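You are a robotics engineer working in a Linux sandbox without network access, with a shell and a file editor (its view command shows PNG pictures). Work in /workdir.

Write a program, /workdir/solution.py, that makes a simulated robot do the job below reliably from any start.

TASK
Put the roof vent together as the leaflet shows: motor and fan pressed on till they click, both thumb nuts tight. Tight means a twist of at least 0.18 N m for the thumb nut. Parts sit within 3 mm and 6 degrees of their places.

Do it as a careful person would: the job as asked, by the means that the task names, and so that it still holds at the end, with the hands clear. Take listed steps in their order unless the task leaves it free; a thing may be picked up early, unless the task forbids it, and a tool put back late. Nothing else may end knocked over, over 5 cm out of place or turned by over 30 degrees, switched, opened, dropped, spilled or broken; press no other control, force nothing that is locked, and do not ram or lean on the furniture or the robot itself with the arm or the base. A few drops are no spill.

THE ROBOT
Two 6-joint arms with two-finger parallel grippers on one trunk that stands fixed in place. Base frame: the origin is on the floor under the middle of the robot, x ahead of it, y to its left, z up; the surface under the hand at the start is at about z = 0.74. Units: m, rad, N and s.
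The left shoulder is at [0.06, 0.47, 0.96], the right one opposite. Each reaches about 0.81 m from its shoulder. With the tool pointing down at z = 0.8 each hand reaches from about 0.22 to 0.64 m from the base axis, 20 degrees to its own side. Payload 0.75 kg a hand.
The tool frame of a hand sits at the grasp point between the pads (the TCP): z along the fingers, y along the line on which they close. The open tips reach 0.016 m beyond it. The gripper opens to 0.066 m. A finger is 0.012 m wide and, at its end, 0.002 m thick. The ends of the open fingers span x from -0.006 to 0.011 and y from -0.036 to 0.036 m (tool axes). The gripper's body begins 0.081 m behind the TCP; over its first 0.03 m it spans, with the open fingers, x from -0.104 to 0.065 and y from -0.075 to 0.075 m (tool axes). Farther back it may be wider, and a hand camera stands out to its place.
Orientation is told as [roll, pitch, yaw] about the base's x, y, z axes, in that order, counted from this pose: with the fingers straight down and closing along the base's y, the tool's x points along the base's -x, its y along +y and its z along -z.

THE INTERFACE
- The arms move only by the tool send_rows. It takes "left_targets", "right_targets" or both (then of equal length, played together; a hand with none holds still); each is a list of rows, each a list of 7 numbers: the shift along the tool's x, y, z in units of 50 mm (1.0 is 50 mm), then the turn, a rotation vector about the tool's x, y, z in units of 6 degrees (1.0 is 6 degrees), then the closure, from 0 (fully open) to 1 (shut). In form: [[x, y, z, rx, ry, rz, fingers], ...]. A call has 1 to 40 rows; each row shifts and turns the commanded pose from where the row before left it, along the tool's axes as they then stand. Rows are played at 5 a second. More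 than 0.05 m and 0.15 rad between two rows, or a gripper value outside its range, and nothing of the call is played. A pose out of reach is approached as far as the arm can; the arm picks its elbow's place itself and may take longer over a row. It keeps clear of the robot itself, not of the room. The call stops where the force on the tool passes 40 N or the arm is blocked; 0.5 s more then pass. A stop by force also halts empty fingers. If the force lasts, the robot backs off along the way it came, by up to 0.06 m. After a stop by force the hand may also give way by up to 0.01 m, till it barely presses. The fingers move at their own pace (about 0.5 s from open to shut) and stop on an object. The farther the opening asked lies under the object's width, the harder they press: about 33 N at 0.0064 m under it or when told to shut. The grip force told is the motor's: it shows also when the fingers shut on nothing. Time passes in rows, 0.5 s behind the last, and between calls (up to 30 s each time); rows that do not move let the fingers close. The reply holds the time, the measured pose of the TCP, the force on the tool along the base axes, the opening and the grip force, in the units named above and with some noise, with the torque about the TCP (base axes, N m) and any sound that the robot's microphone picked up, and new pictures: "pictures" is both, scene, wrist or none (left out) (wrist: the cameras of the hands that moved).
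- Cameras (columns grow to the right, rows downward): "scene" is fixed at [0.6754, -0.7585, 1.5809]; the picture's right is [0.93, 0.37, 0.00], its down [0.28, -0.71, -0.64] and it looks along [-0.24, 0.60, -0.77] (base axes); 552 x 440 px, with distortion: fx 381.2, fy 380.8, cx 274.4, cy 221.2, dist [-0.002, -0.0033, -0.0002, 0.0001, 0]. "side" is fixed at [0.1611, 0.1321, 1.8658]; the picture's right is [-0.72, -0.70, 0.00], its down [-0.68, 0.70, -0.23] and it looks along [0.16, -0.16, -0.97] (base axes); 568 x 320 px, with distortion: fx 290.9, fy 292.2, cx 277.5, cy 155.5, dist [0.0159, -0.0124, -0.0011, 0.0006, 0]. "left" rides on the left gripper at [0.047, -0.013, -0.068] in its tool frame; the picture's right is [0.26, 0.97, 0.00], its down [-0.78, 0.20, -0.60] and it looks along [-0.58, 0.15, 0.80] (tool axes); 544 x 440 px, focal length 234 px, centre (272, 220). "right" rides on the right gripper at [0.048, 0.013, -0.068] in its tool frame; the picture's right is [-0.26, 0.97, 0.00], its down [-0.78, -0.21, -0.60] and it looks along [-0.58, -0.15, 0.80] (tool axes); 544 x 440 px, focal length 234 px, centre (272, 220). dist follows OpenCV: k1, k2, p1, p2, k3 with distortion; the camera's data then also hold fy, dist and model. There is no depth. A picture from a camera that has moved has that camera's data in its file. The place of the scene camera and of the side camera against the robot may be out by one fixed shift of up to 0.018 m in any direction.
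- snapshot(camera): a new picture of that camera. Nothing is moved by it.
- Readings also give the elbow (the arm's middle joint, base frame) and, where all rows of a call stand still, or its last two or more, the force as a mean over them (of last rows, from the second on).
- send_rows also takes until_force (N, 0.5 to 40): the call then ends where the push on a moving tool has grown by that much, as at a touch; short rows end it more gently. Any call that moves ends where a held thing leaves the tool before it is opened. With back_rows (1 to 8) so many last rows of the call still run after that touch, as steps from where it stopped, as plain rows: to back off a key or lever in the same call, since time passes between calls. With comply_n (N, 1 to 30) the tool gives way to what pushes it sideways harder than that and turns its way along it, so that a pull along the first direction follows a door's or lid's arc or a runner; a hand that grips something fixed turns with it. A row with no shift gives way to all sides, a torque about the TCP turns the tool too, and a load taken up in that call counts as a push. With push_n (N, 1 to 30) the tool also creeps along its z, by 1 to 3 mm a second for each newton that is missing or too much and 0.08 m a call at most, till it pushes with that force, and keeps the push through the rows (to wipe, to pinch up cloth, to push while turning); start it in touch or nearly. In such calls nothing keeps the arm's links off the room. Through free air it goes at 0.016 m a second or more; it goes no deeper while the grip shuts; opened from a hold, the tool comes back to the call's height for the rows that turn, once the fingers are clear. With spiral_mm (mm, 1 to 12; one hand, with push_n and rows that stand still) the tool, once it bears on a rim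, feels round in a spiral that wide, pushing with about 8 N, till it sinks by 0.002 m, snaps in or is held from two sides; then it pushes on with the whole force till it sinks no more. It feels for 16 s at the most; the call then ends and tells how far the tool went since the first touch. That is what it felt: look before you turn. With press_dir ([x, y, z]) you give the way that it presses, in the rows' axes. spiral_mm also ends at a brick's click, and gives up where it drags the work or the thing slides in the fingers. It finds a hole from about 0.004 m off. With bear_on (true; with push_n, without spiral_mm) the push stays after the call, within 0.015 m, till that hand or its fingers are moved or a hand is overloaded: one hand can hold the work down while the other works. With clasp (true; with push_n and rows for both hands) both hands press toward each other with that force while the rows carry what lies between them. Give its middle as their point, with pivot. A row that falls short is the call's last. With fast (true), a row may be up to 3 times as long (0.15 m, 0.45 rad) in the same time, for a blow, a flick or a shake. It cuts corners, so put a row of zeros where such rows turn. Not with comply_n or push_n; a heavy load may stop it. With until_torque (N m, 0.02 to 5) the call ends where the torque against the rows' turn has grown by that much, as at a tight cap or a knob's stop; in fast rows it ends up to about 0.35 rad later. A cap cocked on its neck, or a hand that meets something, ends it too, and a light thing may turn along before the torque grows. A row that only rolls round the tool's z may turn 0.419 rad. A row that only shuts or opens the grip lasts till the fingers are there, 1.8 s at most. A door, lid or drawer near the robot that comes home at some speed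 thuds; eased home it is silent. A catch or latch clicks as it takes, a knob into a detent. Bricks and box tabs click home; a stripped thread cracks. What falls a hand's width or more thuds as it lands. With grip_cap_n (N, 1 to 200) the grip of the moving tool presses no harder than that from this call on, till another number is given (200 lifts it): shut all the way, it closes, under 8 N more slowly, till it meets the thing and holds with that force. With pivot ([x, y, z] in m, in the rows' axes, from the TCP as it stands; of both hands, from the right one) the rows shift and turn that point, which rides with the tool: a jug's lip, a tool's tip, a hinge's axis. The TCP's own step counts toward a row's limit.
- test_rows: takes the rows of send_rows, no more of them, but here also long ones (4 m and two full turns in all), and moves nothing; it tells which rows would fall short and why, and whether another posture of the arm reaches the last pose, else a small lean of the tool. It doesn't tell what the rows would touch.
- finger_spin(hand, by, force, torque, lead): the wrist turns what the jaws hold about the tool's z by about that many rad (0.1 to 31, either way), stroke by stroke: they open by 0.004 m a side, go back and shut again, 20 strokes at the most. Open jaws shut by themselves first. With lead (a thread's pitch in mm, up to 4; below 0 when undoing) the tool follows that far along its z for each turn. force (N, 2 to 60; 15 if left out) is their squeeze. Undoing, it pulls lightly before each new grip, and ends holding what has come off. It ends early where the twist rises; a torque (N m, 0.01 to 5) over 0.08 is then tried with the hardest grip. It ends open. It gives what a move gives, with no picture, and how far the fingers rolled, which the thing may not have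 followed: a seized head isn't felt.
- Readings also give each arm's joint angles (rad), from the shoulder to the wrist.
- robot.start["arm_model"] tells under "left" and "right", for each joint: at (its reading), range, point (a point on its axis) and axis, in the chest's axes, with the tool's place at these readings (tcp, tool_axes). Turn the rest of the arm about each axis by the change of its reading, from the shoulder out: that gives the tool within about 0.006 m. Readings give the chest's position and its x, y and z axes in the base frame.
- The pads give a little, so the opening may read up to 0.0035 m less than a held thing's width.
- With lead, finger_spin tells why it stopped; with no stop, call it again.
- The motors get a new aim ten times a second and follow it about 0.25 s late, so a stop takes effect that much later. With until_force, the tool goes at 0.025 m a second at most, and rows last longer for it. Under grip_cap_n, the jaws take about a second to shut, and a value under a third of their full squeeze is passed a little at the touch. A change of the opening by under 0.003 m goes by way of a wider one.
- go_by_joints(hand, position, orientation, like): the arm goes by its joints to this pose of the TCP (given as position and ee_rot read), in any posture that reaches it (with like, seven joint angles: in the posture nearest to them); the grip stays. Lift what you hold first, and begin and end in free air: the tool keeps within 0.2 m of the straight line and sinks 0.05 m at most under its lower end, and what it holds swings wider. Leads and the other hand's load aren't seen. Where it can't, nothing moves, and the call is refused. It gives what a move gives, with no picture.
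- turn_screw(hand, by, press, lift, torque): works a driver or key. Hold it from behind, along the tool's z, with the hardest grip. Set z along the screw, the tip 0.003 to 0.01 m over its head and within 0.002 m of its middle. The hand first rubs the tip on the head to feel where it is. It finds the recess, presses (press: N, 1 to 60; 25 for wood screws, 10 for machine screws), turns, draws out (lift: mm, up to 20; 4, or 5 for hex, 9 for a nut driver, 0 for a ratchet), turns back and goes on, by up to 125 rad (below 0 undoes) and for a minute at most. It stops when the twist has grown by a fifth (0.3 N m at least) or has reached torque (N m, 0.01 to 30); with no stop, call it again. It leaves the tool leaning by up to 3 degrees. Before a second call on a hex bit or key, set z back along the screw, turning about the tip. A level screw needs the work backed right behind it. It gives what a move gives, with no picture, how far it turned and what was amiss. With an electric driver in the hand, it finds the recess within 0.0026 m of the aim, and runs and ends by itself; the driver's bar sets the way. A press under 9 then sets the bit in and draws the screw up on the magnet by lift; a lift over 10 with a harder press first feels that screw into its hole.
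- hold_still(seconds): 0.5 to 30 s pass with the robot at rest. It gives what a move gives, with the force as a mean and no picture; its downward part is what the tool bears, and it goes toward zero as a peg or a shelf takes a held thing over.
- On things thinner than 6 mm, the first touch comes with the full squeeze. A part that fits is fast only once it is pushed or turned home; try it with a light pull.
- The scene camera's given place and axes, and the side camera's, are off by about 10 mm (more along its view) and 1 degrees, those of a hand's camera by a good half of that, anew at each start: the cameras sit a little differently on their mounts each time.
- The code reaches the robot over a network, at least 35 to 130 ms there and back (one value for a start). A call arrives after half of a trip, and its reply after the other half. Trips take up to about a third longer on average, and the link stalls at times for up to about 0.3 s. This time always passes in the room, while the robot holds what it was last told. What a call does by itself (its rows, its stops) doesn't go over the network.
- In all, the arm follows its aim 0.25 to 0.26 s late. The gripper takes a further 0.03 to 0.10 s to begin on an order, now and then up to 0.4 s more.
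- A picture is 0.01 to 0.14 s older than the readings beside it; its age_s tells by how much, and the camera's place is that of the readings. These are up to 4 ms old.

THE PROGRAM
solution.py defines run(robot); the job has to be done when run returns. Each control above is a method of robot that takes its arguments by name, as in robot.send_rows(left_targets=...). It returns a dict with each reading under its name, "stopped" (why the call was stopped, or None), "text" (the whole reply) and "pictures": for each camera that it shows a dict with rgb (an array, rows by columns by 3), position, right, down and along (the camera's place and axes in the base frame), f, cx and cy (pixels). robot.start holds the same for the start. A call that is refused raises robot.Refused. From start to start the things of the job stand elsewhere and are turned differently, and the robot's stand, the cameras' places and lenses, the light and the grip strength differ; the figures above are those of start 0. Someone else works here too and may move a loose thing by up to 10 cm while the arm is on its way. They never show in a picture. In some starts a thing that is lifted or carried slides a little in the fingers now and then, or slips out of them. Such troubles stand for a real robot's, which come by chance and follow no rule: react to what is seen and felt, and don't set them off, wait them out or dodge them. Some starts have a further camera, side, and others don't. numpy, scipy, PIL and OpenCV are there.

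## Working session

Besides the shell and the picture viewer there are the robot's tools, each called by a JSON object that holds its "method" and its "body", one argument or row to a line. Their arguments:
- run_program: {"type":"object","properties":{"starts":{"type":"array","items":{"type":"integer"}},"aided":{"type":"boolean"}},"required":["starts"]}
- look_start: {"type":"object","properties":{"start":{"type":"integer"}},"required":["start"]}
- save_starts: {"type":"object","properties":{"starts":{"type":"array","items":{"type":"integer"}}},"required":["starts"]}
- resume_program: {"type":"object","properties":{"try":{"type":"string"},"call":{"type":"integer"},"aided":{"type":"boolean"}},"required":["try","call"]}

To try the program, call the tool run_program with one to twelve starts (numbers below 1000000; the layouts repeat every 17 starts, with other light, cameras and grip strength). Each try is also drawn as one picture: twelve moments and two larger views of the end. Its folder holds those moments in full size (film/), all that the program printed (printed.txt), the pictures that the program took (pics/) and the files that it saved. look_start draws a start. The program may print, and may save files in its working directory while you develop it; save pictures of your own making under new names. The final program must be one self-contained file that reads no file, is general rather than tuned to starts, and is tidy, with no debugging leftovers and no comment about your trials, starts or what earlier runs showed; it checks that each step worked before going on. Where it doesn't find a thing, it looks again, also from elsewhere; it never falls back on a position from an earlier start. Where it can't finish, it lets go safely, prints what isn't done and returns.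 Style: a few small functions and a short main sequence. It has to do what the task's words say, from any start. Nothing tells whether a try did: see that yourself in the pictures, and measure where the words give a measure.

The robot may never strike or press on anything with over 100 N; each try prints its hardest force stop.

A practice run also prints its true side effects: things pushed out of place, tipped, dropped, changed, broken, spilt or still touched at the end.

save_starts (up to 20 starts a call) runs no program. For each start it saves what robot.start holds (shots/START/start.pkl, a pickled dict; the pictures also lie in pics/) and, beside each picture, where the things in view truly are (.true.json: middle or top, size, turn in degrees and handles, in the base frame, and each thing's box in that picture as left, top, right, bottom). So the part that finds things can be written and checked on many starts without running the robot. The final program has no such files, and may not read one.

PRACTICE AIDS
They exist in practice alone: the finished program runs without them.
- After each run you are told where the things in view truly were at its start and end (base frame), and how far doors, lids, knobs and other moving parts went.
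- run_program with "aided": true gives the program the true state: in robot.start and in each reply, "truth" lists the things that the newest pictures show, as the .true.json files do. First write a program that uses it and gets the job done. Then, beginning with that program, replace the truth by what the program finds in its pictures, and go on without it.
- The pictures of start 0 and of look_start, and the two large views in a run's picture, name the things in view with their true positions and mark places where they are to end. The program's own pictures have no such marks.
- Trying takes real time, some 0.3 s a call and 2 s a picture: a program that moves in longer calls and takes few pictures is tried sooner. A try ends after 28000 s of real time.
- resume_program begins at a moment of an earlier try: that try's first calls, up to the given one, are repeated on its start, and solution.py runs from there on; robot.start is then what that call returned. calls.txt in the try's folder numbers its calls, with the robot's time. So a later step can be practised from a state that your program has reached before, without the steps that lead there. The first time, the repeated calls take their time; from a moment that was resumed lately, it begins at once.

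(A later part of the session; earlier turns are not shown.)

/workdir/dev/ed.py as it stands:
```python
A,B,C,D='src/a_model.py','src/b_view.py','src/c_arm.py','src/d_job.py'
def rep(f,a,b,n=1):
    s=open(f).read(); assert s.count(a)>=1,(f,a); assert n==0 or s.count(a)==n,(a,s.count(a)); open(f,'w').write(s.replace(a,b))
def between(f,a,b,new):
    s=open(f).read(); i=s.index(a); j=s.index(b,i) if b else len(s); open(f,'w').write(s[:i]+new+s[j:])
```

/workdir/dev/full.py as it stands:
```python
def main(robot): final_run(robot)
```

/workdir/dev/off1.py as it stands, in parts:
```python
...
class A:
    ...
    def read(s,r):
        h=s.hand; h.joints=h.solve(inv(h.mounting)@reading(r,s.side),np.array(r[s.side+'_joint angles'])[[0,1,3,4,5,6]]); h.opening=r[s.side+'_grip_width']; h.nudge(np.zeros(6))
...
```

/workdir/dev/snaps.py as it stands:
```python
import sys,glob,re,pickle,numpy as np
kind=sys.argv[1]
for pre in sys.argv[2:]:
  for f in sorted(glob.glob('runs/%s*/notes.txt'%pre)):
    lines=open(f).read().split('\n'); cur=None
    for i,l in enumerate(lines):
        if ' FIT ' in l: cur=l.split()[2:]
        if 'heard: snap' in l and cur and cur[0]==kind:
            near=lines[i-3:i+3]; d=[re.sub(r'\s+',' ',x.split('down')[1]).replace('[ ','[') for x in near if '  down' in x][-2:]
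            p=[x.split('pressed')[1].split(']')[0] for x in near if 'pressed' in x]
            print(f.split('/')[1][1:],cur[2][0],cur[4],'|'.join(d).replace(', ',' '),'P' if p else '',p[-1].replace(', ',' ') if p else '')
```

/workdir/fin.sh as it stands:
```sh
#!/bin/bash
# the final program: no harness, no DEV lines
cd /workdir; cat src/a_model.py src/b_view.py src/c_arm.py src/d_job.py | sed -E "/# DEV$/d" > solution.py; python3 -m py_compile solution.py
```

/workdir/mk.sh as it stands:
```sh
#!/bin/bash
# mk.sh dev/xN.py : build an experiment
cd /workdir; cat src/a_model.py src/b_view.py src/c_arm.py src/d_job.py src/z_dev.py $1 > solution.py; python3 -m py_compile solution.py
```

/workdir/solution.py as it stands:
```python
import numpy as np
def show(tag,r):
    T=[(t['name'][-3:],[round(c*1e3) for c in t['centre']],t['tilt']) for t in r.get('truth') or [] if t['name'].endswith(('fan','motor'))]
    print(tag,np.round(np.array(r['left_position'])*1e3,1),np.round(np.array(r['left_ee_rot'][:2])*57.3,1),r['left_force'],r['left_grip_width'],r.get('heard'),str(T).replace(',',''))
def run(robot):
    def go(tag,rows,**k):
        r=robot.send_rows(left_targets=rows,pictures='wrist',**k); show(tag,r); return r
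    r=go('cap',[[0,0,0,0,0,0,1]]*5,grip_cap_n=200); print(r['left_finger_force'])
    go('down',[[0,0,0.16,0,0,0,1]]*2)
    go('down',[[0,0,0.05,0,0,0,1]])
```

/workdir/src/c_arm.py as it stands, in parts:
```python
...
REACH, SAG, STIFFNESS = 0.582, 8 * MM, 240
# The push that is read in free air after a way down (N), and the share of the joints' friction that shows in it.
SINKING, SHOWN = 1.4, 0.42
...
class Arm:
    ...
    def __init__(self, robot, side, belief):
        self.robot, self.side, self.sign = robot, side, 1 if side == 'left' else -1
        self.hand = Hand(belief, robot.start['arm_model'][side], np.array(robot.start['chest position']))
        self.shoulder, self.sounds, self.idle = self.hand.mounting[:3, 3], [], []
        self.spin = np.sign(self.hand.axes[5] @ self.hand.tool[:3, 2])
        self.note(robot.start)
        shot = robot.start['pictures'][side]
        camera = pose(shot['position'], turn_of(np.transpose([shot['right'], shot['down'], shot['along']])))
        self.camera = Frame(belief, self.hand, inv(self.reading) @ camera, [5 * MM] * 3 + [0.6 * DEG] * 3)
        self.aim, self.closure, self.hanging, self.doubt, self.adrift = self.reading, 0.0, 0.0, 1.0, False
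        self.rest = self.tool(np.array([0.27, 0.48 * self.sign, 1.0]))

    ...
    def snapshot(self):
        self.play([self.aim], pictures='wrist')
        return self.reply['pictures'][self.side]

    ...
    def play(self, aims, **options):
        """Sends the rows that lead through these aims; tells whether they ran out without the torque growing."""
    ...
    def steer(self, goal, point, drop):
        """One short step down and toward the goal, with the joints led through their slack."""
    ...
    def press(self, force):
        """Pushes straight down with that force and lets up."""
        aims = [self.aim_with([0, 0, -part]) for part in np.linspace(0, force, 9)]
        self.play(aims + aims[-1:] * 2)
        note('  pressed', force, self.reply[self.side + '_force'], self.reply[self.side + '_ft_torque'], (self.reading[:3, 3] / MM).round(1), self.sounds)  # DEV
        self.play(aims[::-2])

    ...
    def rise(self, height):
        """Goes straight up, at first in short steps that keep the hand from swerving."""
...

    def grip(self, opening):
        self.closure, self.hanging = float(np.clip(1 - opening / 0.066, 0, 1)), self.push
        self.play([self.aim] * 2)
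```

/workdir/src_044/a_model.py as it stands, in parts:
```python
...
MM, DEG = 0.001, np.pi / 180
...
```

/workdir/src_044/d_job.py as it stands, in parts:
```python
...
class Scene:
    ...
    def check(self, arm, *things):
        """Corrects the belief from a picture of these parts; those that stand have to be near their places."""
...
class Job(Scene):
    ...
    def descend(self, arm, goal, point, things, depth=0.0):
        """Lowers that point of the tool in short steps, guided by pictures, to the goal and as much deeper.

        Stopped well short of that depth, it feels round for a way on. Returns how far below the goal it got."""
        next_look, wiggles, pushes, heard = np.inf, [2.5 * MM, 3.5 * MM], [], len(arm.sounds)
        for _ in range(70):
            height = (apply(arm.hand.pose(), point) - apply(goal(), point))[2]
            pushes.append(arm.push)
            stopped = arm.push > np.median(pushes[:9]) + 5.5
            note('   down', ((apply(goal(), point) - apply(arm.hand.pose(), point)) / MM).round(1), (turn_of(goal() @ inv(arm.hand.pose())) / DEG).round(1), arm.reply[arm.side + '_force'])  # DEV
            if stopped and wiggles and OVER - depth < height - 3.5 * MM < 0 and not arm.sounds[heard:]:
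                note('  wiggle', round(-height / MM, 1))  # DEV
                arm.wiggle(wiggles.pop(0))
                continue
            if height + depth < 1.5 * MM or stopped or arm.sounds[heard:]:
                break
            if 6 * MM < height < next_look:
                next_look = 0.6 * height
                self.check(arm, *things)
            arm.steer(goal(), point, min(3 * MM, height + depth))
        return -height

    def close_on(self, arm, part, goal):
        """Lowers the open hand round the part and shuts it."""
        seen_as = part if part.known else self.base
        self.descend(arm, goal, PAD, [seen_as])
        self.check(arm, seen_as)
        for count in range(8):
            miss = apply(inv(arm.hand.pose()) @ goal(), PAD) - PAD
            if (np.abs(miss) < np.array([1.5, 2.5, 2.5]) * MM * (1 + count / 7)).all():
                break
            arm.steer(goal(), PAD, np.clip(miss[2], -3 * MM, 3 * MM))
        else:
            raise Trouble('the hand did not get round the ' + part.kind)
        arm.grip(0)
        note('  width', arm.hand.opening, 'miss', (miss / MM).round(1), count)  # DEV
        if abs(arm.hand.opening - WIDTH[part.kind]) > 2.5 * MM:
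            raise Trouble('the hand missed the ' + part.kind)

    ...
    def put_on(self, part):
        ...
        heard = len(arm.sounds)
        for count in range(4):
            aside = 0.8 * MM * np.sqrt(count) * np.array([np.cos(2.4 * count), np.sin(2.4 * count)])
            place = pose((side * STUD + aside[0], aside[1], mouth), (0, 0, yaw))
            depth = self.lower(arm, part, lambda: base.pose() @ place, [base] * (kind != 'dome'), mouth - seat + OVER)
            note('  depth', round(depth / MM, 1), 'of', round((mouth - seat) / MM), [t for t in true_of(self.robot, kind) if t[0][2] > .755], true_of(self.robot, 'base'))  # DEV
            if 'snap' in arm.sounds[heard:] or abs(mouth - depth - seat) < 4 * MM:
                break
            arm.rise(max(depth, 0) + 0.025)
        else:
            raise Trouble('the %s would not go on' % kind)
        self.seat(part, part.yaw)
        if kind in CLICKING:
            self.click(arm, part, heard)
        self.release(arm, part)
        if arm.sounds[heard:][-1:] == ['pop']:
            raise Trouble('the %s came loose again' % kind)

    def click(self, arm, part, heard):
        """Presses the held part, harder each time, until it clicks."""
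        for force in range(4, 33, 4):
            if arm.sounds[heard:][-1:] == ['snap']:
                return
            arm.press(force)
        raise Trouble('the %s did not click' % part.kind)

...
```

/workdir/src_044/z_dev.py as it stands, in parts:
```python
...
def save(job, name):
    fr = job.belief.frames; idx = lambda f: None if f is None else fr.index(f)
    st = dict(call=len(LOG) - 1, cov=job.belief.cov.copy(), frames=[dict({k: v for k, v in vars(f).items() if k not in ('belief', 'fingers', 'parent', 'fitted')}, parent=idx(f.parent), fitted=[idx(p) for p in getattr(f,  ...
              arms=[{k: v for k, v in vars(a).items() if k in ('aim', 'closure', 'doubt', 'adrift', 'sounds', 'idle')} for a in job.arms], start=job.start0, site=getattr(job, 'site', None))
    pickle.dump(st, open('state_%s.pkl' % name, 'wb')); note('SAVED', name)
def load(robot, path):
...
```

```bash
cd /workdir && python3 - <<'E'
exec(open('dev/ed.py').read())
rep(C,'''    def grip(self, opening):
        self.closure, self.hanging = float(np.clip(1 - opening / 0.066, 0, 1)), self.push
        self.play([self.aim] * 2)''','''    def grip(self, opening, cap=HARD):
        self.closure, self.hanging, self.cap = float(np.clip(1 - opening / 0.066, 0, 1)), self.push, cap
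        self.play([self.aim] * 2, grip_cap_n=cap)''')
rep(C,'''self.aim, self.closure, self.hanging, self.doubt, self.adrift = self.reading, 0.0, 0.0, 1.0, False
''','''self.aim, self.doubt, self.adrift = self.reading, 1.0, False
        self.closure, self.cap, self.hanging = 0.0, HARD, 0.0
''')
rep(C,'''# The push that is read''','''# The grip's full force, and one at which the fan can give way as it clicks and does not wrench the motor off (N).
HARD, SOFT = 200, 11
# The push that is read''')
rep(D,'''                self.check(arm, *things)
            arm.steer(''','''                self.check(arm, *things)
            if things[0].kind == 'fan' and height < -2.5 * MM and arm.cap == HARD:
                arm.grip(0, SOFT)
            arm.steer(''')
rep(D,'''                break
            arm.rise(max(depth, 0) + 0.025)''','''                break
            arm.grip(0)
            arm.rise(max(depth, 0) + 0.025)''')
rep(D,'''        for force in range(4, 33, 4):
            if arm.sounds[heard:][-1:] == ['snap']:
                return
            arm.press(force)''','''        for force in range(4, 25, 4):
            if arm.sounds[heard:][-1:] == ['snap']:
                return
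            arm.grip(0, arm.cap if force < 10 else HARD)
            arm.press(force)''')
E
sed -i "s/('aim', 'closure', 'doubt'/('aim', 'closure', 'cap', 'doubt'/" src/z_dev.py; grep -n "def descend" -A28 src/d_job.py; ./mk.sh dev/full.py
```

```text
289:    def descend(self, arm, goal, point, things, depth=0.0):
290-        """Lowers that point of the tool in short steps, guided by pictures, to the goal and as much deeper.
291-
292-        Stopped well short of that depth, it feels round for a way on. Returns how far below the goal it got."""
293-        next_look, wiggles, pushes, heard = np.inf, [2.5 * MM, 3.5 * MM], [], len(arm.sounds)
294-        for _ in range(70):
295-            height = (apply(arm.hand.pose(), point) - apply(goal(), point))[2]
296-            pushes.append(arm.push)
297-            stopped = arm.push > np.median(pushes[:9]) + 5.5
298-            note('   down', ((apply(goal(), point) - apply(arm.hand.pose(), point)) / MM).round(1), (turn_of(goal() @ inv(arm.hand.pose())) / DEG).round(1), arm.reply[arm.side + '_force'])  # DEV
299-            if stopped and wiggles and OVER - depth < height - 3.5 * MM < 0 and not arm.sounds[heard:]:
300-                note('  wiggle', round(-height / MM, 1))  # DEV
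301-                arm.wiggle(wiggles.pop(0))
302-                continue
303-            if height + depth < 1.5 * MM or stopped or arm.sounds[heard:]:
304-                break
305-            if 6 * MM < height < next_look:
306-                next_look = 0.6 * height
307-                self.check(arm, *things)
308-            if things[0].kind == 'fan' and height < -2.5 * MM and arm.cap == HARD:
309-                arm.grip(0, SOFT)
310-            arm.steer(goal(), point, min(3 * MM, height + depth))
311-        return -height
312-
313-    def close_on(self, arm, part, goal):
314-        """Lowers the open hand round the part and shuts it."""
315-        seen_as = part if part.known else self.base
316-        self.descend(arm, goal, PAD, [seen_as])
317-        self.check(arm, seen_as)
```

```bash
cd /workdir && python3 - <<'E'
exec(open('dev/ed.py').read())
rep(D,"            arm.grip(0, arm.cap if force < 10 else HARD)\n","            arm.grip(0)\n")
E
./fin.sh; awk 'length>120' solution.py | wc -l; python3 -m pyflakes solution.py 2>&1 | head; ./mk.sh dev/full.py
```

```text
0
python3.13: No module named pyflakes
```

{"method": "run_program", "body": {
  "starts": [235,109,134,230],
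  "aided": true
}}

```text
start 235: the program ran to its end; ended at 1979 s after 1651 calls; force stops 0; side effects: none; picture: runs/054_start235/film.png
truly, at the start (base frame, m): vent base middle [0.474, 0.048, 0.794], turned -93.0 degrees; fly screen middle [0.484, 0.297, 0.749], turned -110.0 degrees; vent dome middle [0.465, -0.242, 0.765], turned -80.0 degrees; spacer middle [0.405, 0.196, 0.76], turned -86.0 degrees; spacer middle [0.316, -0.26, 0.76], turned 153.0 degrees; fan motor middle [0.291, -0.101, 0.76], turned 55.0 degrees; fan middle [0.361, 0.457, 0.753], turned 22.0 degrees; thumb nut middle [0.225, 0.1, 0.747], turned 134.0 degrees; thumb nut middle [0.333, -0.01, 0.747], turned 80.0 degrees; leaflet middle [0.759, 0.093, 0.873], turned -89.0 degrees
truly, at the end (base frame, m): vent base middle [0.364, -0.012, 0.794], turned -96.0 degrees; fly screen middle [0.365, -0.012, 0.758], turned 139.0 degrees; vent dome middle [0.365, -0.012, 0.845], turned -95.0 degrees; spacer middle [0.372, 0.069, 0.81], turned -153.0 degrees; spacer middle [0.357, -0.094, 0.81], turned -178.0 degrees; fan motor middle [0.364, -0.012, 0.788], turned -5.0 degrees; fan middle [0.365, -0.013, 0.81], turned -63.0 degrees; thumb nut middle [0.356, -0.093, 0.842], turned -149.0 degrees; thumb nut middle [0.372, 0.07, 0.842], turned 50.0 degrees
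Trouble with the motor: stopped in row 1 (right hand): the held thing left the tool; the commanded pose is now the measured one
The vent is put together.

start 109: the program ran to its end; ended at 1693 s after 1424 calls; force stops 0; side effects: none; picture: runs/054_start109/film.png
truly, at the start (base frame, m): vent base middle [0.412, -0.005, 0.794], turned 93.0 degrees; fly screen middle [0.458, 0.279, 0.749], turned -171.0 degrees; vent dome middle [0.425, -0.25, 0.765], turned 97.0 degrees; spacer middle [0.552, 0.025, 0.76], turned 143.0 degrees; spacer middle [0.28, 0.043, 0.76], turned -25.0 degrees; fan motor middle [0.325, 0.177, 0.76], turned -152.0 degrees; fan middle [0.303, 0.366, 0.753], turned 143.0 degrees; thumb nut middle [0.318, -0.408, 0.747], turned -33.0 degrees; thumb nut middle [0.224, -0.214, 0.747], turned 95.0 degrees
truly, at the end (base frame, m): vent base middle [0.373, -0.016, 0.794], turned 79.0 degrees; fly screen middle [0.373, -0.016, 0.758], turned -115.0 degrees; vent dome middle [0.372, -0.017, 0.845], turned 79.0 degrees; spacer middle [0.357, -0.096, 0.81], turned 107.0 degrees; spacer middle [0.388, 0.064, 0.81], turned -50.0 degrees; fan motor middle [0.373, -0.016, 0.788], turned -101.0 degrees; fan middle [0.372, -0.014, 0.81], turned 109.0 degrees; thumb nut middle [0.357, -0.096, 0.842], turned -25.0 degrees; thumb nut middle [0.388, 0.065, 0.842], turned -171.0 degrees
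The vent is put together.

start 134: the program ran to its end; ended at 1704 s after 1330 calls; force stops 0; side effects: none; picture: runs/054_start134/film.png
truly, at the start (base frame, m): vent base middle [0.438, -0.012, 0.794], turned 79.0 degrees; fly screen middle [0.564, 0.31, 0.749], turned 163.0 degrees; vent dome middle [0.465, -0.31, 0.765], turned -177.0 degrees; spacer middle [0.437, 0.141, 0.76], turned -160.0 degrees; spacer middle [0.286, -0.067, 0.76], turned -109.0 degrees; fan motor middle [0.376, 0.18, 0.76], turned 35.0 degrees; fan middle [0.326, 0.343, 0.753], turned -165.0 degrees; thumb nut middle [0.274, -0.13, 0.747], turned -147.0 degrees; thumb nut middle [0.315, -0.347, 0.747], turned 131.0 degrees
truly, at the end (base frame, m): vent base middle [0.373, 0.01, 0.794], turned 98.0 degrees; fly screen middle [0.374, 0.01, 0.758], turned -159.0 degrees; vent dome middle [0.373, 0.01, 0.845], turned -83.0 degrees; spacer middle [0.362, 0.091, 0.81], turned -169.0 degrees; spacer middle [0.384, -0.071, 0.81], turned -91.0 degrees; fan motor middle [0.373, 0.01, 0.788], turned -7.0 degrees; fan middle [0.372, 0.011, 0.81], turned 164.0 degrees; thumb nut middle [0.362, 0.091, 0.842], turned 174.0 degrees; thumb nut middle [0.385, -0.071, 0.842], turned 144.0 degrees
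The vent is put together.

start 230: the program ran to its end; ended at 850 s after 1275 calls; force stops 0; side effects: rv motor on the floor; picture: runs/054_start230/film.png
truly, at the start (base frame, m): vent base middle [0.471, 0.001, 0.794], turned -115.0 degrees; fly screen middle [0.557, 0.252, 0.749], turned 93.0 degrees; vent dome middle [0.556, -0.353, 0.765], turned -29.0 degrees; spacer middle [0.435, -0.17, 0.76], turned -90.0 degrees; spacer middle [0.308, -0.049, 0.76], turned -176.0 degrees; fan motor middle [0.284, 0.007, 0.76], turned 159.0 degrees; fan middle [0.4, 0.253, 0.753], turned 20.0 degrees; thumb nut middle [0.33, -0.312, 0.747], turned -55.0 degrees; thumb nut middle [0.364, -0.251, 0.747], turned -175.0 degrees
truly, at the end (base frame, m): vent base middle [0.374, 0.008, 0.794], turned -83.0 degrees; fly screen middle [0.374, 0.007, 0.758], turned 21.0 degrees; vent dome middle [0.556, -0.353, 0.765], turned -29.0 degrees; spacer middle [0.435, -0.17, 0.76], turned -90.0 degrees; spacer middle [0.294, -0.181, 0.76], turned 175.0 degrees; fan motor middle [0.283, 0.196, 0.017], turned -25.0 degrees; fan middle [0.4, 0.253, 0.753], turned 20.0 degrees; thumb nut middle [0.33, -0.312, 0.747], turned -55.0 degrees; thumb nut middle [0.364, -0.251, 0.747], turned -175.0 degrees
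Trouble with the screen: the screen is not where it was
Trouble with the motor: stopped in row 4 (left hand): the held thing left the tool; the commanded pose is now the measured one
Trouble with the motor: there is no way to move the motor
Trouble with the motor: there is no way to move the motor
Trouble with the motor: there is no way to move the motor
Trouble with the motor: there is no way to move the motor
Trouble with the motor: there is no way to move the motor
Stopped: there is no way to move the motor
Not done: fit the motor, fit the fan, fit the spacer, fit the spacer, fit the dome, fit the nut, fit the nut, tighten a nut, tighten a nut
```

```bash
cd /workdir; grep -nE 'SHIFT|DRAG|FIT|TROUBLE|hunted|located|heard|spots|left the' runs/054_start230/notes.txt | cut -c1-260 | head -50; python3 dev/snaps.py fan 054; grep -h -B2 -A6 'held thing left' runs/054_start230/notes.txt | cut -c1-200 | head -30
```

```text
24:#54 SHIFT motor [0.278 0.008] [0.29 0.18] left lean 0 0 0
63:#112 SHIFT spacer [ 0.303 -0.045] [ 0.29 -0.18] right lean 0 0 0
104:#174 DRAG left 1 [0.465 0.005] 66 [-0.1    0.001  0.   ] lean 8
125:#212 DRAG left 1 [0.406 0.013] 85 [-0.069 -0.013  0.   ] lean 0
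149:#248 FIT screen 0 left lean 0
154:#257 TROUBLE fit screen the screen is not where it was
218:#329 SHIFT screen [0.549 0.161] [0.55 0.2 ] left lean 4 4 0
252:#383 FIT screen 0 left lean 0
308:#470 FIT motor 0 left lean 0
332:#512 send_rows heard: thud | stopped in row 4 (left hand): the held thing left the tool; the commanded pose is now the measured one
333:#512 TROUBLE fit motor stopped in row 4 (left hand): the held thing left the tool; the commanded pose is now the measured one
334:#526   hunted motor [0.308 0.144] [0.316 0.065 0.763] [ 0.73 -0.5   0.46] [0.5, 0.5, 0.38] [([0.283, 0.196, 0.017], -25.0, 141, -0.012)]
337:#558   spots [[0.65, -0.13], [0.69, 0.28], [0.78, -0.16], [0.2, 0.53], [0.2, 0.58], [0.47, -0.28], [0.43, -0.07], [0.88, 0.39], [0.89, -0.12], [0.2, 0.44], [0.81, 0.27], [0.88, 0.31], [0.87, 0.57], [0.38, -0.09], [0.65, 0.68], [0.21, -0.01], [0.21, -0.15],
338:#565   hunted motor [ 0.646 -0.128] [ 0.646 -0.066  0.762] [ 0.92 -0.07  0.39] [0.6, 0.6, 0.48] [([0.283, 0.196, 0.017], -25.0, 141, -0.012)]
341:#571   located motor [ 0.645 -0.039  0.763] [ 0.91 -0.1   0.41]
709:#938 TROUBLE fit motor there is no way to move the motor
710:#952   hunted motor [ 0.645 -0.039] [ 0.683 -0.051  0.768] [-0.47 -0.3   0.83] [0.7, 0.7, 0.49] [([0.283, 0.196, 0.017], -25.0, 141, -0.012)]
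713:#958   located motor [ 0.684 -0.05   0.768] [-0.46 -0.33  0.82]
774:#1018 TROUBLE fit motor there is no way to move the motor
775:#1032   hunted motor [ 0.684 -0.05 ] [ 0.684 -0.048  0.775] [-0.62 -0.5   0.61] [0.68, 0.68, 0.5] [([0.283, 0.196, 0.017], -25.0, 141, -0.012)]
778:#1038   located motor [ 0.682 -0.049  0.777] [-0.65 -0.47  0.6 ]
839:#1098 TROUBLE fit motor there is no way to move the motor
840:#1113   hunted motor [ 0.682 -0.049] [ 0.684 -0.048  0.777] [-0.65 -0.49  0.58] [0.68, 0.68, 0.49] [([0.283, 0.196, 0.017], -25.0, 141, -0.012)]
843:#1119   located motor [ 0.683 -0.047  0.777] [-0.64 -0.56  0.53]
904:#1179 TROUBLE fit motor there is no way to move the motor
905:#1193   hunted motor [ 0.683 -0.047] [ 0.683 -0.049  0.776] [-0.62 -0.45  0.65] [0.69, 0.69, 0.49] [([0.283, 0.196, 0.017], -25.0, 141, -0.012)]
908:#1199   located motor [ 0.68  -0.049  0.779] [-0.65 -0.41  0.63]
969:#1259 TROUBLE fit motor there is no way to move the motor
54_start109 l 4  [0.4 -0.2 8.1] [-0.1 -0.2 -0. ] [-5.5 5.1 1.9]| [0.1 0.1 9.4] [-0.1 -0.2 -0. ] [-4.9 6.0 4.2]  
54_start134 l 0  [-0.1 0.8 8.1] [-0.1 0.2 -0.3] [0.4 -1.0 2.3]| [0.2 0.2 9.4] [-0.2 0.2 -0.1] [-2.1 -0.1 7.3]  
54_start235 l 0  [-0.6 0.3 8.4] [0. 0. -0.1] [-2.6 2.1 4.5]| [-0.2 0.5 9.4] [-0.1 -0.1 -0.2] [-5.1 6.6 6.5]  
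#498   sight motor 0.71 [ 1.2 -0.5  0. ] [ 0. -0. -0.]
#505   held [ 3.5 -0.1 27.3] [-0.3  0. ]
#512 send_rows heard: thud | stopped in row 4 (left hand): the held thing left the tool; the commanded pose is now the measured one
#512 TROUBLE fit motor stopped in row 4 (left hand): the held thing left the tool; the commanded pose is now the measured one
#526   hunted motor [0.308 0.144] [0.316 0.065 0.763] [ 0.73 -0.5   0.46] [0.5, 0.5, 0.38] [([0.283, 0.196, 0.017], -25.0, 141, -0.012)]
#529   sight motor 0.51 [-10.2   7.9  13.2] [ 0.  0. -0.]
#532   sight motor 0.47 [-6.3  6.1  8.5] [ 0. -0. -0.]
#558   spots [[0.65, -0.13], [0.69, 0.28], [0.78, -0.16], [0.2, 0.53], [0.2, 0.58], [0.47, -0.28], [0.43, -0.07], [0.88, 0.39], [0.89, -0.12], [0.2, 0.44], [0.81, 0.27], [0.88, 0.31], [0.87, 0.57], [0
#565   hunted motor [ 0.646 -0.128] [ 0.646 -0.066  0.762] [ 0.92 -0.07  0.39] [0.6, 0.6, 0.48] [([0.283, 0.196, 0.017], -25.0, 141, -0.012)]
#568   sight motor 0.53 [-1.4 -1.2  3.2] [0. 0. 0.]
```

View /workdir/runs/054_start230/film.png

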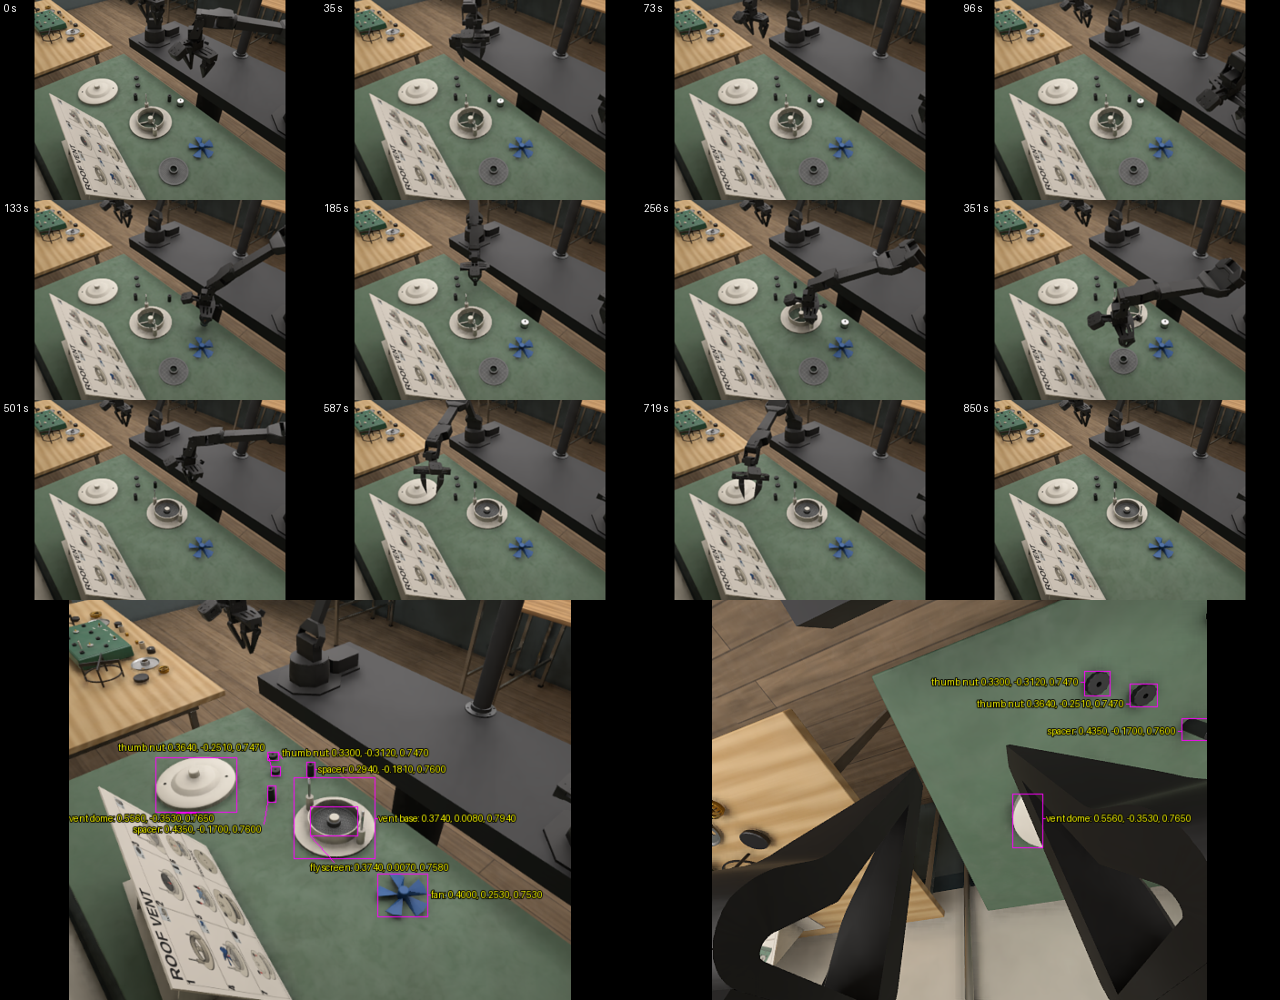

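```bash
cd /workdir && for d in runs/03[3-9]_* runs/040_* runs/044_* runs/054_*; do n=$(grep -c 'left the tool' $d/printed.txt); if [ $n -gt 0 ]; then echo "$(basename $d): $(grep 'left the tool' $d/printed.txt | sed -E 's/Trouble with the ([a-z]+).*/\1/' | tr '\n' ' ') -> $(tail -1 $d/printed.txt | cut -c1-50)"; fi; done; ls -d runs/03[3-9]_* runs/040_* runs/044_* runs/054_* | wc -l; python3 - <<'E'
import pickle,numpy as np
L=pickle.load(open('runs/054_start230/log.pkl','rb'))
for k in range(498,514):
    n,kw,r=L[k]; T=[t['centre'] for t in r.get('truth') or [] if t['name'].endswith('motor')]
    print(k,n,len(kw.get('left_targets',[])),r.get('time_s'),np.round(r.get('left_position',[0]),3),r.get('left_grip_width'),T)
E
```

```text
033_start104: trouble at 380 fit motor stopped in row 3 (left hand): the held thing left the tool; the comman  -> The vent is put together.
035_start127: trouble at 259 shift nut stopped in row 1 (right hand): the held thing left the tool; the comma  -> The vent is put together.
036_start209: fan  -> Not done: fit the fan, fit the spacer, fit the spa
036_start213: spacer  -> Not done: fit the screen, fit the motor, fit the f
037_start0: nut  -> Trouble with the nut: stopped in row 1 (left hand)
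037_start4: dome  -> Trouble with the dome: stopped in row 1 (right han
038_start6: nut spacer  -> ['fit the spacer', 'fit the dome', 'fit the nut', 
039_start119: nut spacer  -> ['tighten a nut', 'tighten a nut']
040_start221: nut Stopped: stopped in row 1 (right hand): the held thing left the tool; the commanded pose is now the measured one  -> Not done: tighten a nut
040_start222: motor  -> The vent is put together.
044_start230: motor  -> The vent is put together.
054_start230: motor  -> Not done: fit the motor, fit the fan, fit the spac
054_start235: motor  -> The vent is put together.
94
498 send_rows 1 448.1 [0.293 0.167 0.767] 0.0345 [[0.297, 0.179, 0.761]]
499 send_rows 1 449.1 [0.292 0.169 0.767] 0.0345 [[0.296, 0.18, 0.761]]
500 send_rows 1 449.8 [0.291 0.171 0.768] 0.0345 [[0.295, 0.182, 0.762]]
501 send_rows 1 450.6 [0.292 0.168 0.774] 0.0348 [[0.296, 0.18, 0.761]]
502 send_rows 1 451.4 [0.292 0.168 0.777] 0.0345 [[0.296, 0.18, 0.763]]
503 send_rows 1 452.1 [0.294 0.168 0.783] 0.0345 [[0.298, 0.181, 0.769]]
504 send_rows 1 452.9 [0.294 0.168 0.788] 0.0345 [[0.298, 0.18, 0.774]]
505 send_rows 1 453.6 [0.292 0.172 0.79 ] 0.0345 [[0.295, 0.185, 0.777]]
506 send_rows 1 454.4 [0.289 0.175 0.79 ] 0.0345 [[0.293, 0.188, 0.777]]
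507 send_rows 1 455.2 [0.287 0.178 0.792] 0.0345 [[0.291, 0.191, 0.779]]
508 send_rows 3 456.6 [0.304 0.148 0.799] 0.0345 [[0.307, 0.161, 0.786]]
509 send_rows 1 457.3 [0.302 0.15  0.804] 0.0345 [[0.305, 0.163, 0.791]]
510 send_rows 1 458.1 [0.305 0.144 0.809] 0.0345 [[0.308, 0.157, 0.796]]
511 send_rows 3 459.2 [0.306 0.142 0.863] 0.0354 [[0.309, 0.155, 0.816]]
512 send_rows 4 460.4 [0.313 0.128 0.868] 0.0 [[0.265, 0.195, 0.034]]
513 send_rows 2 461.8 [0.312 0.129 0.868] 0.0129 [[0.283, 0.196, 0.017]]
```

```bash
cd /workdir && cat > solution.py <<'E'
import numpy as np
def run(robot):
    for k in range(16):
        r=robot.snapshot(camera='scene') if k else robot.start
        T=[(t['centre'],t['tilt']) for t in r.get('truth') or [] if t['name'].endswith('motor')]
        print(r.get('time_s'),r.get('left_grip_width'),r.get('heard'),T)
E
```

```text
(no output)
```

{"method": "resume_program", "body": {
  "try": "054_start230",
  "call": 511,
  "aided": true
}}

```text
start 230: the program ran to its end; ended at 460 s after 15 calls; force stops 0; side effects: rv motor on the floor; picture: runs/055_start230/film.png
truly, at the start (base frame, m): vent base middle [0.471, 0.001, 0.794], turned -115.0 degrees; fly screen middle [0.557, 0.252, 0.749], turned 93.0 degrees; vent dome middle [0.556, -0.353, 0.765], turned -29.0 degrees; spacer middle [0.435, -0.17, 0.76], turned -90.0 degrees; spacer middle [0.308, -0.049, 0.76], turned -176.0 degrees; fan motor middle [0.284, 0.007, 0.76], turned 159.0 degrees; fan middle [0.4, 0.253, 0.753], turned 20.0 degrees; thumb nut middle [0.33, -0.312, 0.747], turned -55.0 degrees; thumb nut middle [0.364, -0.251, 0.747], turned -175.0 degrees
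truly, at the end (base frame, m): vent base middle [0.374, 0.008, 0.794], turned -83.0 degrees; fly screen middle [0.374, 0.007, 0.758], turned 21.0 degrees; vent dome middle [0.556, -0.353, 0.765], turned -29.0 degrees; spacer middle [0.435, -0.17, 0.76], turned -90.0 degrees; spacer middle [0.294, -0.181, 0.76], turned 175.0 degrees; fan motor middle [0.201, 0.168, 0.034], turned -109.0 degrees; fan middle [0.4, 0.253, 0.753], turned 20.0 degrees; thumb nut middle [0.33, -0.312, 0.747], turned -55.0 degrees; thumb nut middle [0.364, -0.251, 0.747], turned -175.0 degrees
459.2 0.0354 None [([0.309, 0.155, 0.816], 14)]
None None None [([0.309, 0.155, 0.769], 26)]
None None None [([0.277, 0.159, 0.789], 45)]
None None None [([0.251, 0.162, 0.769], 108)]
None None None [([0.224, 0.165, 0.76], 174)]
None None None [([0.199, 0.168, 0.737], 121)]
None None None [([0.171, 0.171, 0.68], 68)]
None None None [([0.136, 0.175, 0.568], 7)]
None None None [([0.104, 0.179, 0.43], 47)]
None None None [([0.076, 0.182, 0.255], 100)]
None None None [([0.064, 0.183, 0.065], 113)]
None None None [([0.105, 0.173, 0.081], 10)]
None None None [([0.148, 0.162, 0.061], 108)]
None None None [([0.162, 0.16, 0.065], 156)]
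None None None [([0.176, 0.161, 0.065], 150)]
None None None [([0.195, 0.166, 0.046], 78)]
```

```bash
cd /workdir && python3 - <<'E'
import json,glob,numpy as np
seen={}
X=[]
for f in sorted(glob.glob('shots/*/pics/*.true.json')):
    s=int(f.split('/')[1]); d=json.load(open(f)); d=d if isinstance(d,list) else d.get('things',d)
    for t in d:
        if 'leaflet' in t['name'] and s not in seen: seen[s]=t
        elif 'leaflet' not in t['name']: X.append(t.get('centre') or t.get('middle'))
for s in sorted(seen)[:17]: t=seen[s]; print(s,{k:v for k,v in t.items() if k in('centre','middle','size','yaw','turn')})
X=np.array(X); print(X.min(0),X.max(0))
E
grep -n "def spots" -A26 src/b_view.py; grep -n "^def hunt" -A32 src/b_view.py; grep -h ' spots ' runs/0[345]*/notes.txt | cut -c1-150
```

```text
10 {'centre': [0.746, -0.08, 0.873], 'size': [0.42, 0.193, 0.265], 'yaw': -71.0}
[ 0.224 -0.493  0.747] [0.681 0.519 0.794]
157:    def spots(self, part):
158-        """Places on the table whose colours would suit the part, the best first."""
159-        colour, z, inner, outer, beyond = part.looks
160-        x, y = np.meshgrid(np.arange(0.1, 0.9, 2 * MM), np.arange(-0.8, 0.8, 2 * MM))
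161-        pixels = self.project(np.c_[x.ravel(), y.ravel(), np.full(x.size, TABLE + z * MM)])
162-        pixels, free, colours = np.float32(pixels).reshape(*x.shape, 2), ~self.cover(self.fingers), self.colours()
163-        radii = np.hypot(*np.mgrid[-beyond - 10:beyond + 11:2, -beyond - 10:beyond + 11:2])
164-        shares = []
165-        for name, low, high in ((colour, inner, outer), ('table', beyond, beyond + 10)):
166-            ring = np.float32((radii >= low) & (radii <= high))
167-            plane = cv2.remap(np.float32(free * (colours[name] - 0.25)), pixels, None, cv2.INTER_LINEAR)
168-            shares.append(cv2.filter2D(plane, -1, ring / ring.sum(), borderType=cv2.BORDER_CONSTANT) / 0.75)
169-        score = cv2.GaussianBlur(np.maximum(shares[0], 0) * np.maximum(shares[1], 0), (0, 0), 1.5)
170-        peaks = (score > 0.2) & (score == cv2.dilate(score, np.ones((21, 21))))
171-        return np.c_[x[peaks], y[peaks], score[peaks]][np.argsort(-score[peaks])]
172-
173-
174-def mean_score(views, part, where):
175-    return np.mean([view.match(part, where, 1).score for view in views])
176-
177-
178-def hunt_on_side(views, part, xy):
179-    """The pose, on its side on the table near xy, that suits all views best."""
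180-    tries = [view.match(part, view.match(part, on_table(xy, yaw) @ part.on_side, BORDER).pose, 4).pose
181-             for view in views for yaw in np.arange(0, 360, 5) * DEG]
182-    return max(tries, key=lambda where: sum(view.match(part, where, 0).evidence for view in views))
183-
178:def hunt_on_side(views, part, xy):
179-    """The pose, on its side on the table near xy, that suits all views best."""
180-    tries = [view.match(part, view.match(part, on_table(xy, yaw) @ part.on_side, BORDER).pose, 4).pose
181-             for view in views for yaw in np.arange(0, 360, 5) * DEG]
182-    return max(tries, key=lambda where: sum(view.match(part, where, 0).evidence for view in views))
183-
184-
185:def hunt(views, part, xy, ground):
186-    """The pose, at any tilt and at most as high as it can lie on the ground near xy, that suits all views best."""
187-    def rate(where):
188-        sunk = max(TABLE - 2 * MM - part.rims(where)[:, 2].min(), 0)
189-        return sum(view.match(part, where, 0).evidence for view in views) - sunk / MM * 5
190-
191-    def turned(where, shift, turn):
192-        return pose(shift) @ where @ pose(middle, turn) @ pose(-middle)
193-
194-    chance, middle = np.random.default_rng(0), np.array([0, 0, part.height / 2])
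195-    squat, tries = part.radius > part.height, []
196-    for view in views * 200:
197-        tilt = min(chance.uniform(0, 45 if squat else 130), 90) * DEG
198-        where = pose(xy.tolist() + [0], (0, 0, chance.uniform(0, 360 * DEG))) @ pose(turn=(0, tilt, 0))
199-        where = where @ pose(turn=(0, 0, chance.uniform(0, 360 * DEG))) @ pose(-middle)
200-        where = up(TABLE + (ground - TABLE) * chance.random() ** 3 - part.rims(where)[:, 2].min()) @ where
201-        tries.append((view.match(part, where, BORDER), view.camera.pose()[:3, 3]))
202-    poses = []
203-    for seen, eye in sorted(tries, key=lambda one: -one[0].evidence)[:30]:
204-        ray = eye - apply(seen.pose, middle)
205-        poses.append(max((pose(ray / ray[2] * rise) @ seen.pose for rise in np.arange(-30, 61, 6) * MM), key=rate))
206-    rated = [(rate(where), where) for where in poses]
207-    for spread in 0.8 ** np.arange(12):
208-        rated = sorted(rated, key=lambda one: -one[0])[:int(2 + 10 * spread)]
209-        for k, (merit, where) in enumerate(rated):
210-            for _ in range(14):
211-                size = spread * chance.random(6).round()
212-                other = turned(where, *np.split(chance.normal(0, size * np.repeat([3 * MM, 12 * DEG], 3)), 2))
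213-                rated[k] = merit, where = max((merit, where), (rate(other), other), key=lambda one: one[0])
214-    best = max(rated, key=lambda one: one[0])[1]
215-    return max((best @ pose(turn=(0, 0, yaw)) for yaw in np.arange(0, PERIOD.get(part.kind, DEG), 2 * DEG)), key=rate)
#482   spots []
#514   spots []
#1016   spots [[0.39, -0.11], [0.59, -0.64], [0.73, -0.75], [0.52, -0.65], [0.69, -0.64], [0.53, 0.63], [0.26, 0.39], [0.26, 0.47], [0.79, -0.64], [0.
#1422   spots [[0.88, -0.61], [0.49, 0.65], [0.62, 0.65], [0.52, -0.64], [0.76, -0.74], [0.54, 0.65], [0.26, 0.1], [0.74, -0.64], [0.82, -0.73], [0.66
#1474   spots [[0.41, -0.12], [0.43, -0.75], [0.83, 0.29], [0.55, -0.64], [0.83, -0.62], [0.75, -0.68], [0.52, -0.74], [0.72, -0.15], [0.86, -0.12], [
#1530   spots [[0.39, -0.11], [0.84, 0.29], [0.59, -0.64], [0.74, -0.75], [0.69, -0.64], [0.53, -0.65], [0.26, 0.25], [0.52, 0.63], [0.7, 0.65], [0.81
#1582   spots [[0.88, -0.61], [0.48, 0.65], [0.74, -0.74], [0.57, 0.65], [0.62, 0.66], [0.83, -0.74], [0.25, 0.09], [0.83, 0.28], [0.52, -0.64], [0.62
#1057   spots [[0.29, 0.11], [0.6, 0.11], [0.22, 0.29], [0.55, -0.64], [0.7, -0.75], [0.75, -0.64], [0.67, -0.64], [0.61, -0.64], [0.52, 0.63], [0.49,
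#1155   spots [[0.35, -0.27], [0.86, 0.2], [0.56, -0.65], [0.5, -0.65], [0.26, 0.27], [0.78, -0.62], [0.71, -0.75], [0.83, -0.62], [0.26, 0.18], [0.49
#914   spots [[0.38, -0.13], [0.4, 0.14], [0.68, -0.03], [0.53, -0.55], [0.82, 0.73], [0.76, 0.73], [0.82, -0.01], [0.57, -0.66], [0.44, -0.55], [0.44
#335   spots [[0.62, -0.73], [0.78, -0.72]]
#884   spots [[0.36, -0.2], [0.86, 0.32], [0.71, -0.71], [0.63, 0.67], [0.84, -0.6], [0.28, 0.37], [0.68, -0.6], [0.27, -0.36], [0.69, 0.68], [0.79, -
#1392   spots [[0.65, 0.26], [0.8, 0.23], [0.22, 0.3], [0.49, -0.59], [0.53, -0.59], [0.57, -0.7], [0.89, 0.29], [0.21, 0.43], [0.89, 0.57], [0.68, -0
#1028   spots [[0.43, -0.55], [0.81, 0.28], [0.8, 0.73], [0.44, -0.64], [0.53, -0.55], [0.49, -0.65], [0.22, 0.28], [0.22, 0.34], [0.66, -0.66], [0.23
#1518   spots [[0.81, 0.28], [0.49, -0.54], [0.44, -0.55], [0.67, -0.65], [0.22, -0.15], [0.33, -0.52], [0.22, -0.2], [0.23, -0.44], [0.58, 0.75], [0.
#1614   spots [[0.5, -0.01], [0.8, 0.28], [0.52, -0.55], [0.47, -0.57], [0.52, -0.65], [0.69, -0.16], [0.4, -0.65], [0.89, 0.58], [0.89, 0.64], [0.36,
#1292   spots [[0.44, -0.69], [0.32, -0.7], [0.22, 0.3], [0.82, 0.18], [0.37, -0.69], [0.75, 0.17], [0.22, 0.08], [0.57, -0.7], [0.42, 0.58], [0.23, 0
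#867   spots [[0.39, -0.12], [0.84, 0.29], [0.69, -0.65], [0.64, -0.65], [0.78, -0.65], [0.73, -0.75], [0.57, -0.64], [0.5, -0.65], [0.75, 0.65], [0.5
#921   spots [[0.83, 0.29], [0.44, -0.19], [0.48, 0.65], [0.35, -0.16], [0.35, -0.62], [0.65, -0.63], [0.59, -0.64], [0.57, 0.65], [0.77, -0.74], [0.7
#973   spots [[0.39, -0.13], [0.83, 0.29], [0.77, -0.63], [0.84, -0.62], [0.6, -0.65], [0.82, -0.67], [0.55, -0.64], [0.72, -0.61], [0.49, -0.65], [0.
#1027   spots [[0.39, -0.12], [0.84, 0.29], [0.77, -0.65], [0.7, -0.65], [0.61, -0.64], [0.57, -0.64], [0.5, -0.65], [0.73, -0.75], [0.75, 0.65], [0.8
#1081   spots [[0.83, 0.29], [0.44, -0.19], [0.48, 0.65], [0.35, -0.62], [0.35, -0.17], [0.59, -0.64], [0.41, -0.62], [0.35, -0.67], [0.65, -0.63], [0
#1601   spots [[0.51, -0.55], [0.78, 0.75], [0.39, -0.66], [0.44, -0.66], [0.5, -0.66], [0.22, 0.37], [0.57, -0.66], [0.22, 0.63], [0.22, 0.68], [0.22
#4158   spots [[0.34, -0.26], [0.86, 0.2], [0.35, 0.14], [0.51, -0.65], [0.55, -0.65], [0.26, 0.18], [0.61, -0.65], [0.52, 0.62], [0.72, -0.76], [0.27
#4298   spots [[0.34, -0.25], [0.39, 0.13], [0.56, 0.64], [0.48, 0.64], [0.86, 0.19], [0.7, -0.74], [0.68, -0.64], [0.64, 0.64], [0.28, -0.11], [0.55,
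#4359   spots [[0.34, -0.26], [0.46, -0.65], [0.38, 0.13], [0.54, 0.64], [0.26, 0.31], [0.53, -0.64], [0.25, -0.3], [0.43, -0.74], [0.36, -0.75], [0.7
#898   spots [[0.5, -0.5], [0.5, -0.59], [0.43, -0.51], [0.55, -0.61], [0.59, -0.62], [0.41, -0.62], [0.85, 0.79], [0.46, -0.61], [0.5, 0.79], [0.76, 
#954   spots [[0.5, -0.5], [0.45, -0.54], [0.46, -0.5], [0.72, -0.6], [0.51, -0.6], [0.56, -0.5], [0.89, -0.47], [0.4, -0.6], [0.34, -0.48], [0.65, 0.
#1004   spots [[0.54, -0.6], [0.48, -0.54], [0.56, -0.5], [0.77, -0.05], [0.67, -0.49], [0.52, 0.78], [0.68, 0.79], [0.63, 0.79], [0.39, -0.61], [0.72
#1054   spots [[0.5, -0.5], [0.55, -0.61], [0.51, -0.62], [0.44, -0.51], [0.84, 0.79], [0.5, 0.79], [0.4, -0.5], [0.63, -0.61], [0.87, 0.7], [0.42, -0
#1104   spots [[0.45, -0.5], [0.46, -0.59], [0.5, -0.5], [0.73, -0.6], [0.89, -0.47], [0.51, -0.6], [0.45, -0.54], [0.55, -0.47], [0.65, 0.79], [0.61,
#725   spots []
#757   spots []
#789   spots []
#821   spots []
#853   spots []
#2586   spots [[0.31, -0.12], [0.8, 0.29], [0.39, 0.15], [0.37, -0.75], [0.52, -0.64], [0.72, -0.63], [0.36, -0.66], [0.57, -0.65], [0.89, 0.3], [0.31
#3295   spots [[0.83, 0.29], [0.8, -0.64], [0.62, -0.65], [0.66, -0.65], [0.76, 0.64], [0.49, -0.65], [0.21, 0.29], [0.54, -0.65], [0.53, 0.65], [0.72
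#4232   spots [[0.32, -0.64], [0.88, -0.65], [0.52, 0.65], [0.44, 0.65], [0.36, -0.65], [0.32, -0.7], [0.45, -0.64], [0.27, 0.14], [0.66, -0.65], [0.8
#4311   spots [[0.4, -0.69], [0.82, 0.29], [0.82, -0.64], [0.86, -0.62], [0.38, -0.64], [0.22, 0.26], [0.5, 0.65], [0.22, -0.27], [0.29, 0.18], [0.53,
#2793   spots [[0.82, 0.3], [0.67, -0.72], [0.52, -0.6], [0.18, 0.68], [0.56, -0.72], [0.47, -0.61], [0.29, 0.16], [0.76, 0.69], [0.17, 0.52], [0.17, 
#1078   spots [[0.36, 0.21], [0.72, -0.09], [0.55, -0.59], [0.5, -0.6], [0.34, 0.17], [0.71, -0.71], [0.61, 0.67], [0.27, 0.39], [0.27, -0.35], [0.26,
#1134   spots [[0.37, 0.14], [0.42, 0.69], [0.71, -0.59], [0.78, -0.62], [0.5, -0.7], [0.73, -0.08], [0.73, -0.69], [0.45, -0.59], [0.82, -0.55], [0.5
#1184   spots [[0.37, 0.15], [0.49, -0.59], [0.77, -0.57], [0.73, -0.09], [0.49, -0.7], [0.54, -0.59], [0.85, -0.58], [0.4, -0.7], [0.26, 0.47], [0.75
#1612   spots [[0.36, 0.21], [0.49, -0.6], [0.54, -0.6], [0.7, -0.71], [0.72, -0.09], [0.59, -0.71], [0.44, -0.6], [0.6, 0.67], [0.27, 0.38], [0.27, 0
#558   spots [[0.65, -0.13], [0.69, 0.28], [0.78, -0.16], [0.2, 0.53], [0.2, 0.58], [0.47, -0.28], [0.43, -0.07], [0.88, 0.39], [0.89, -0.12], [0.2, 0
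```

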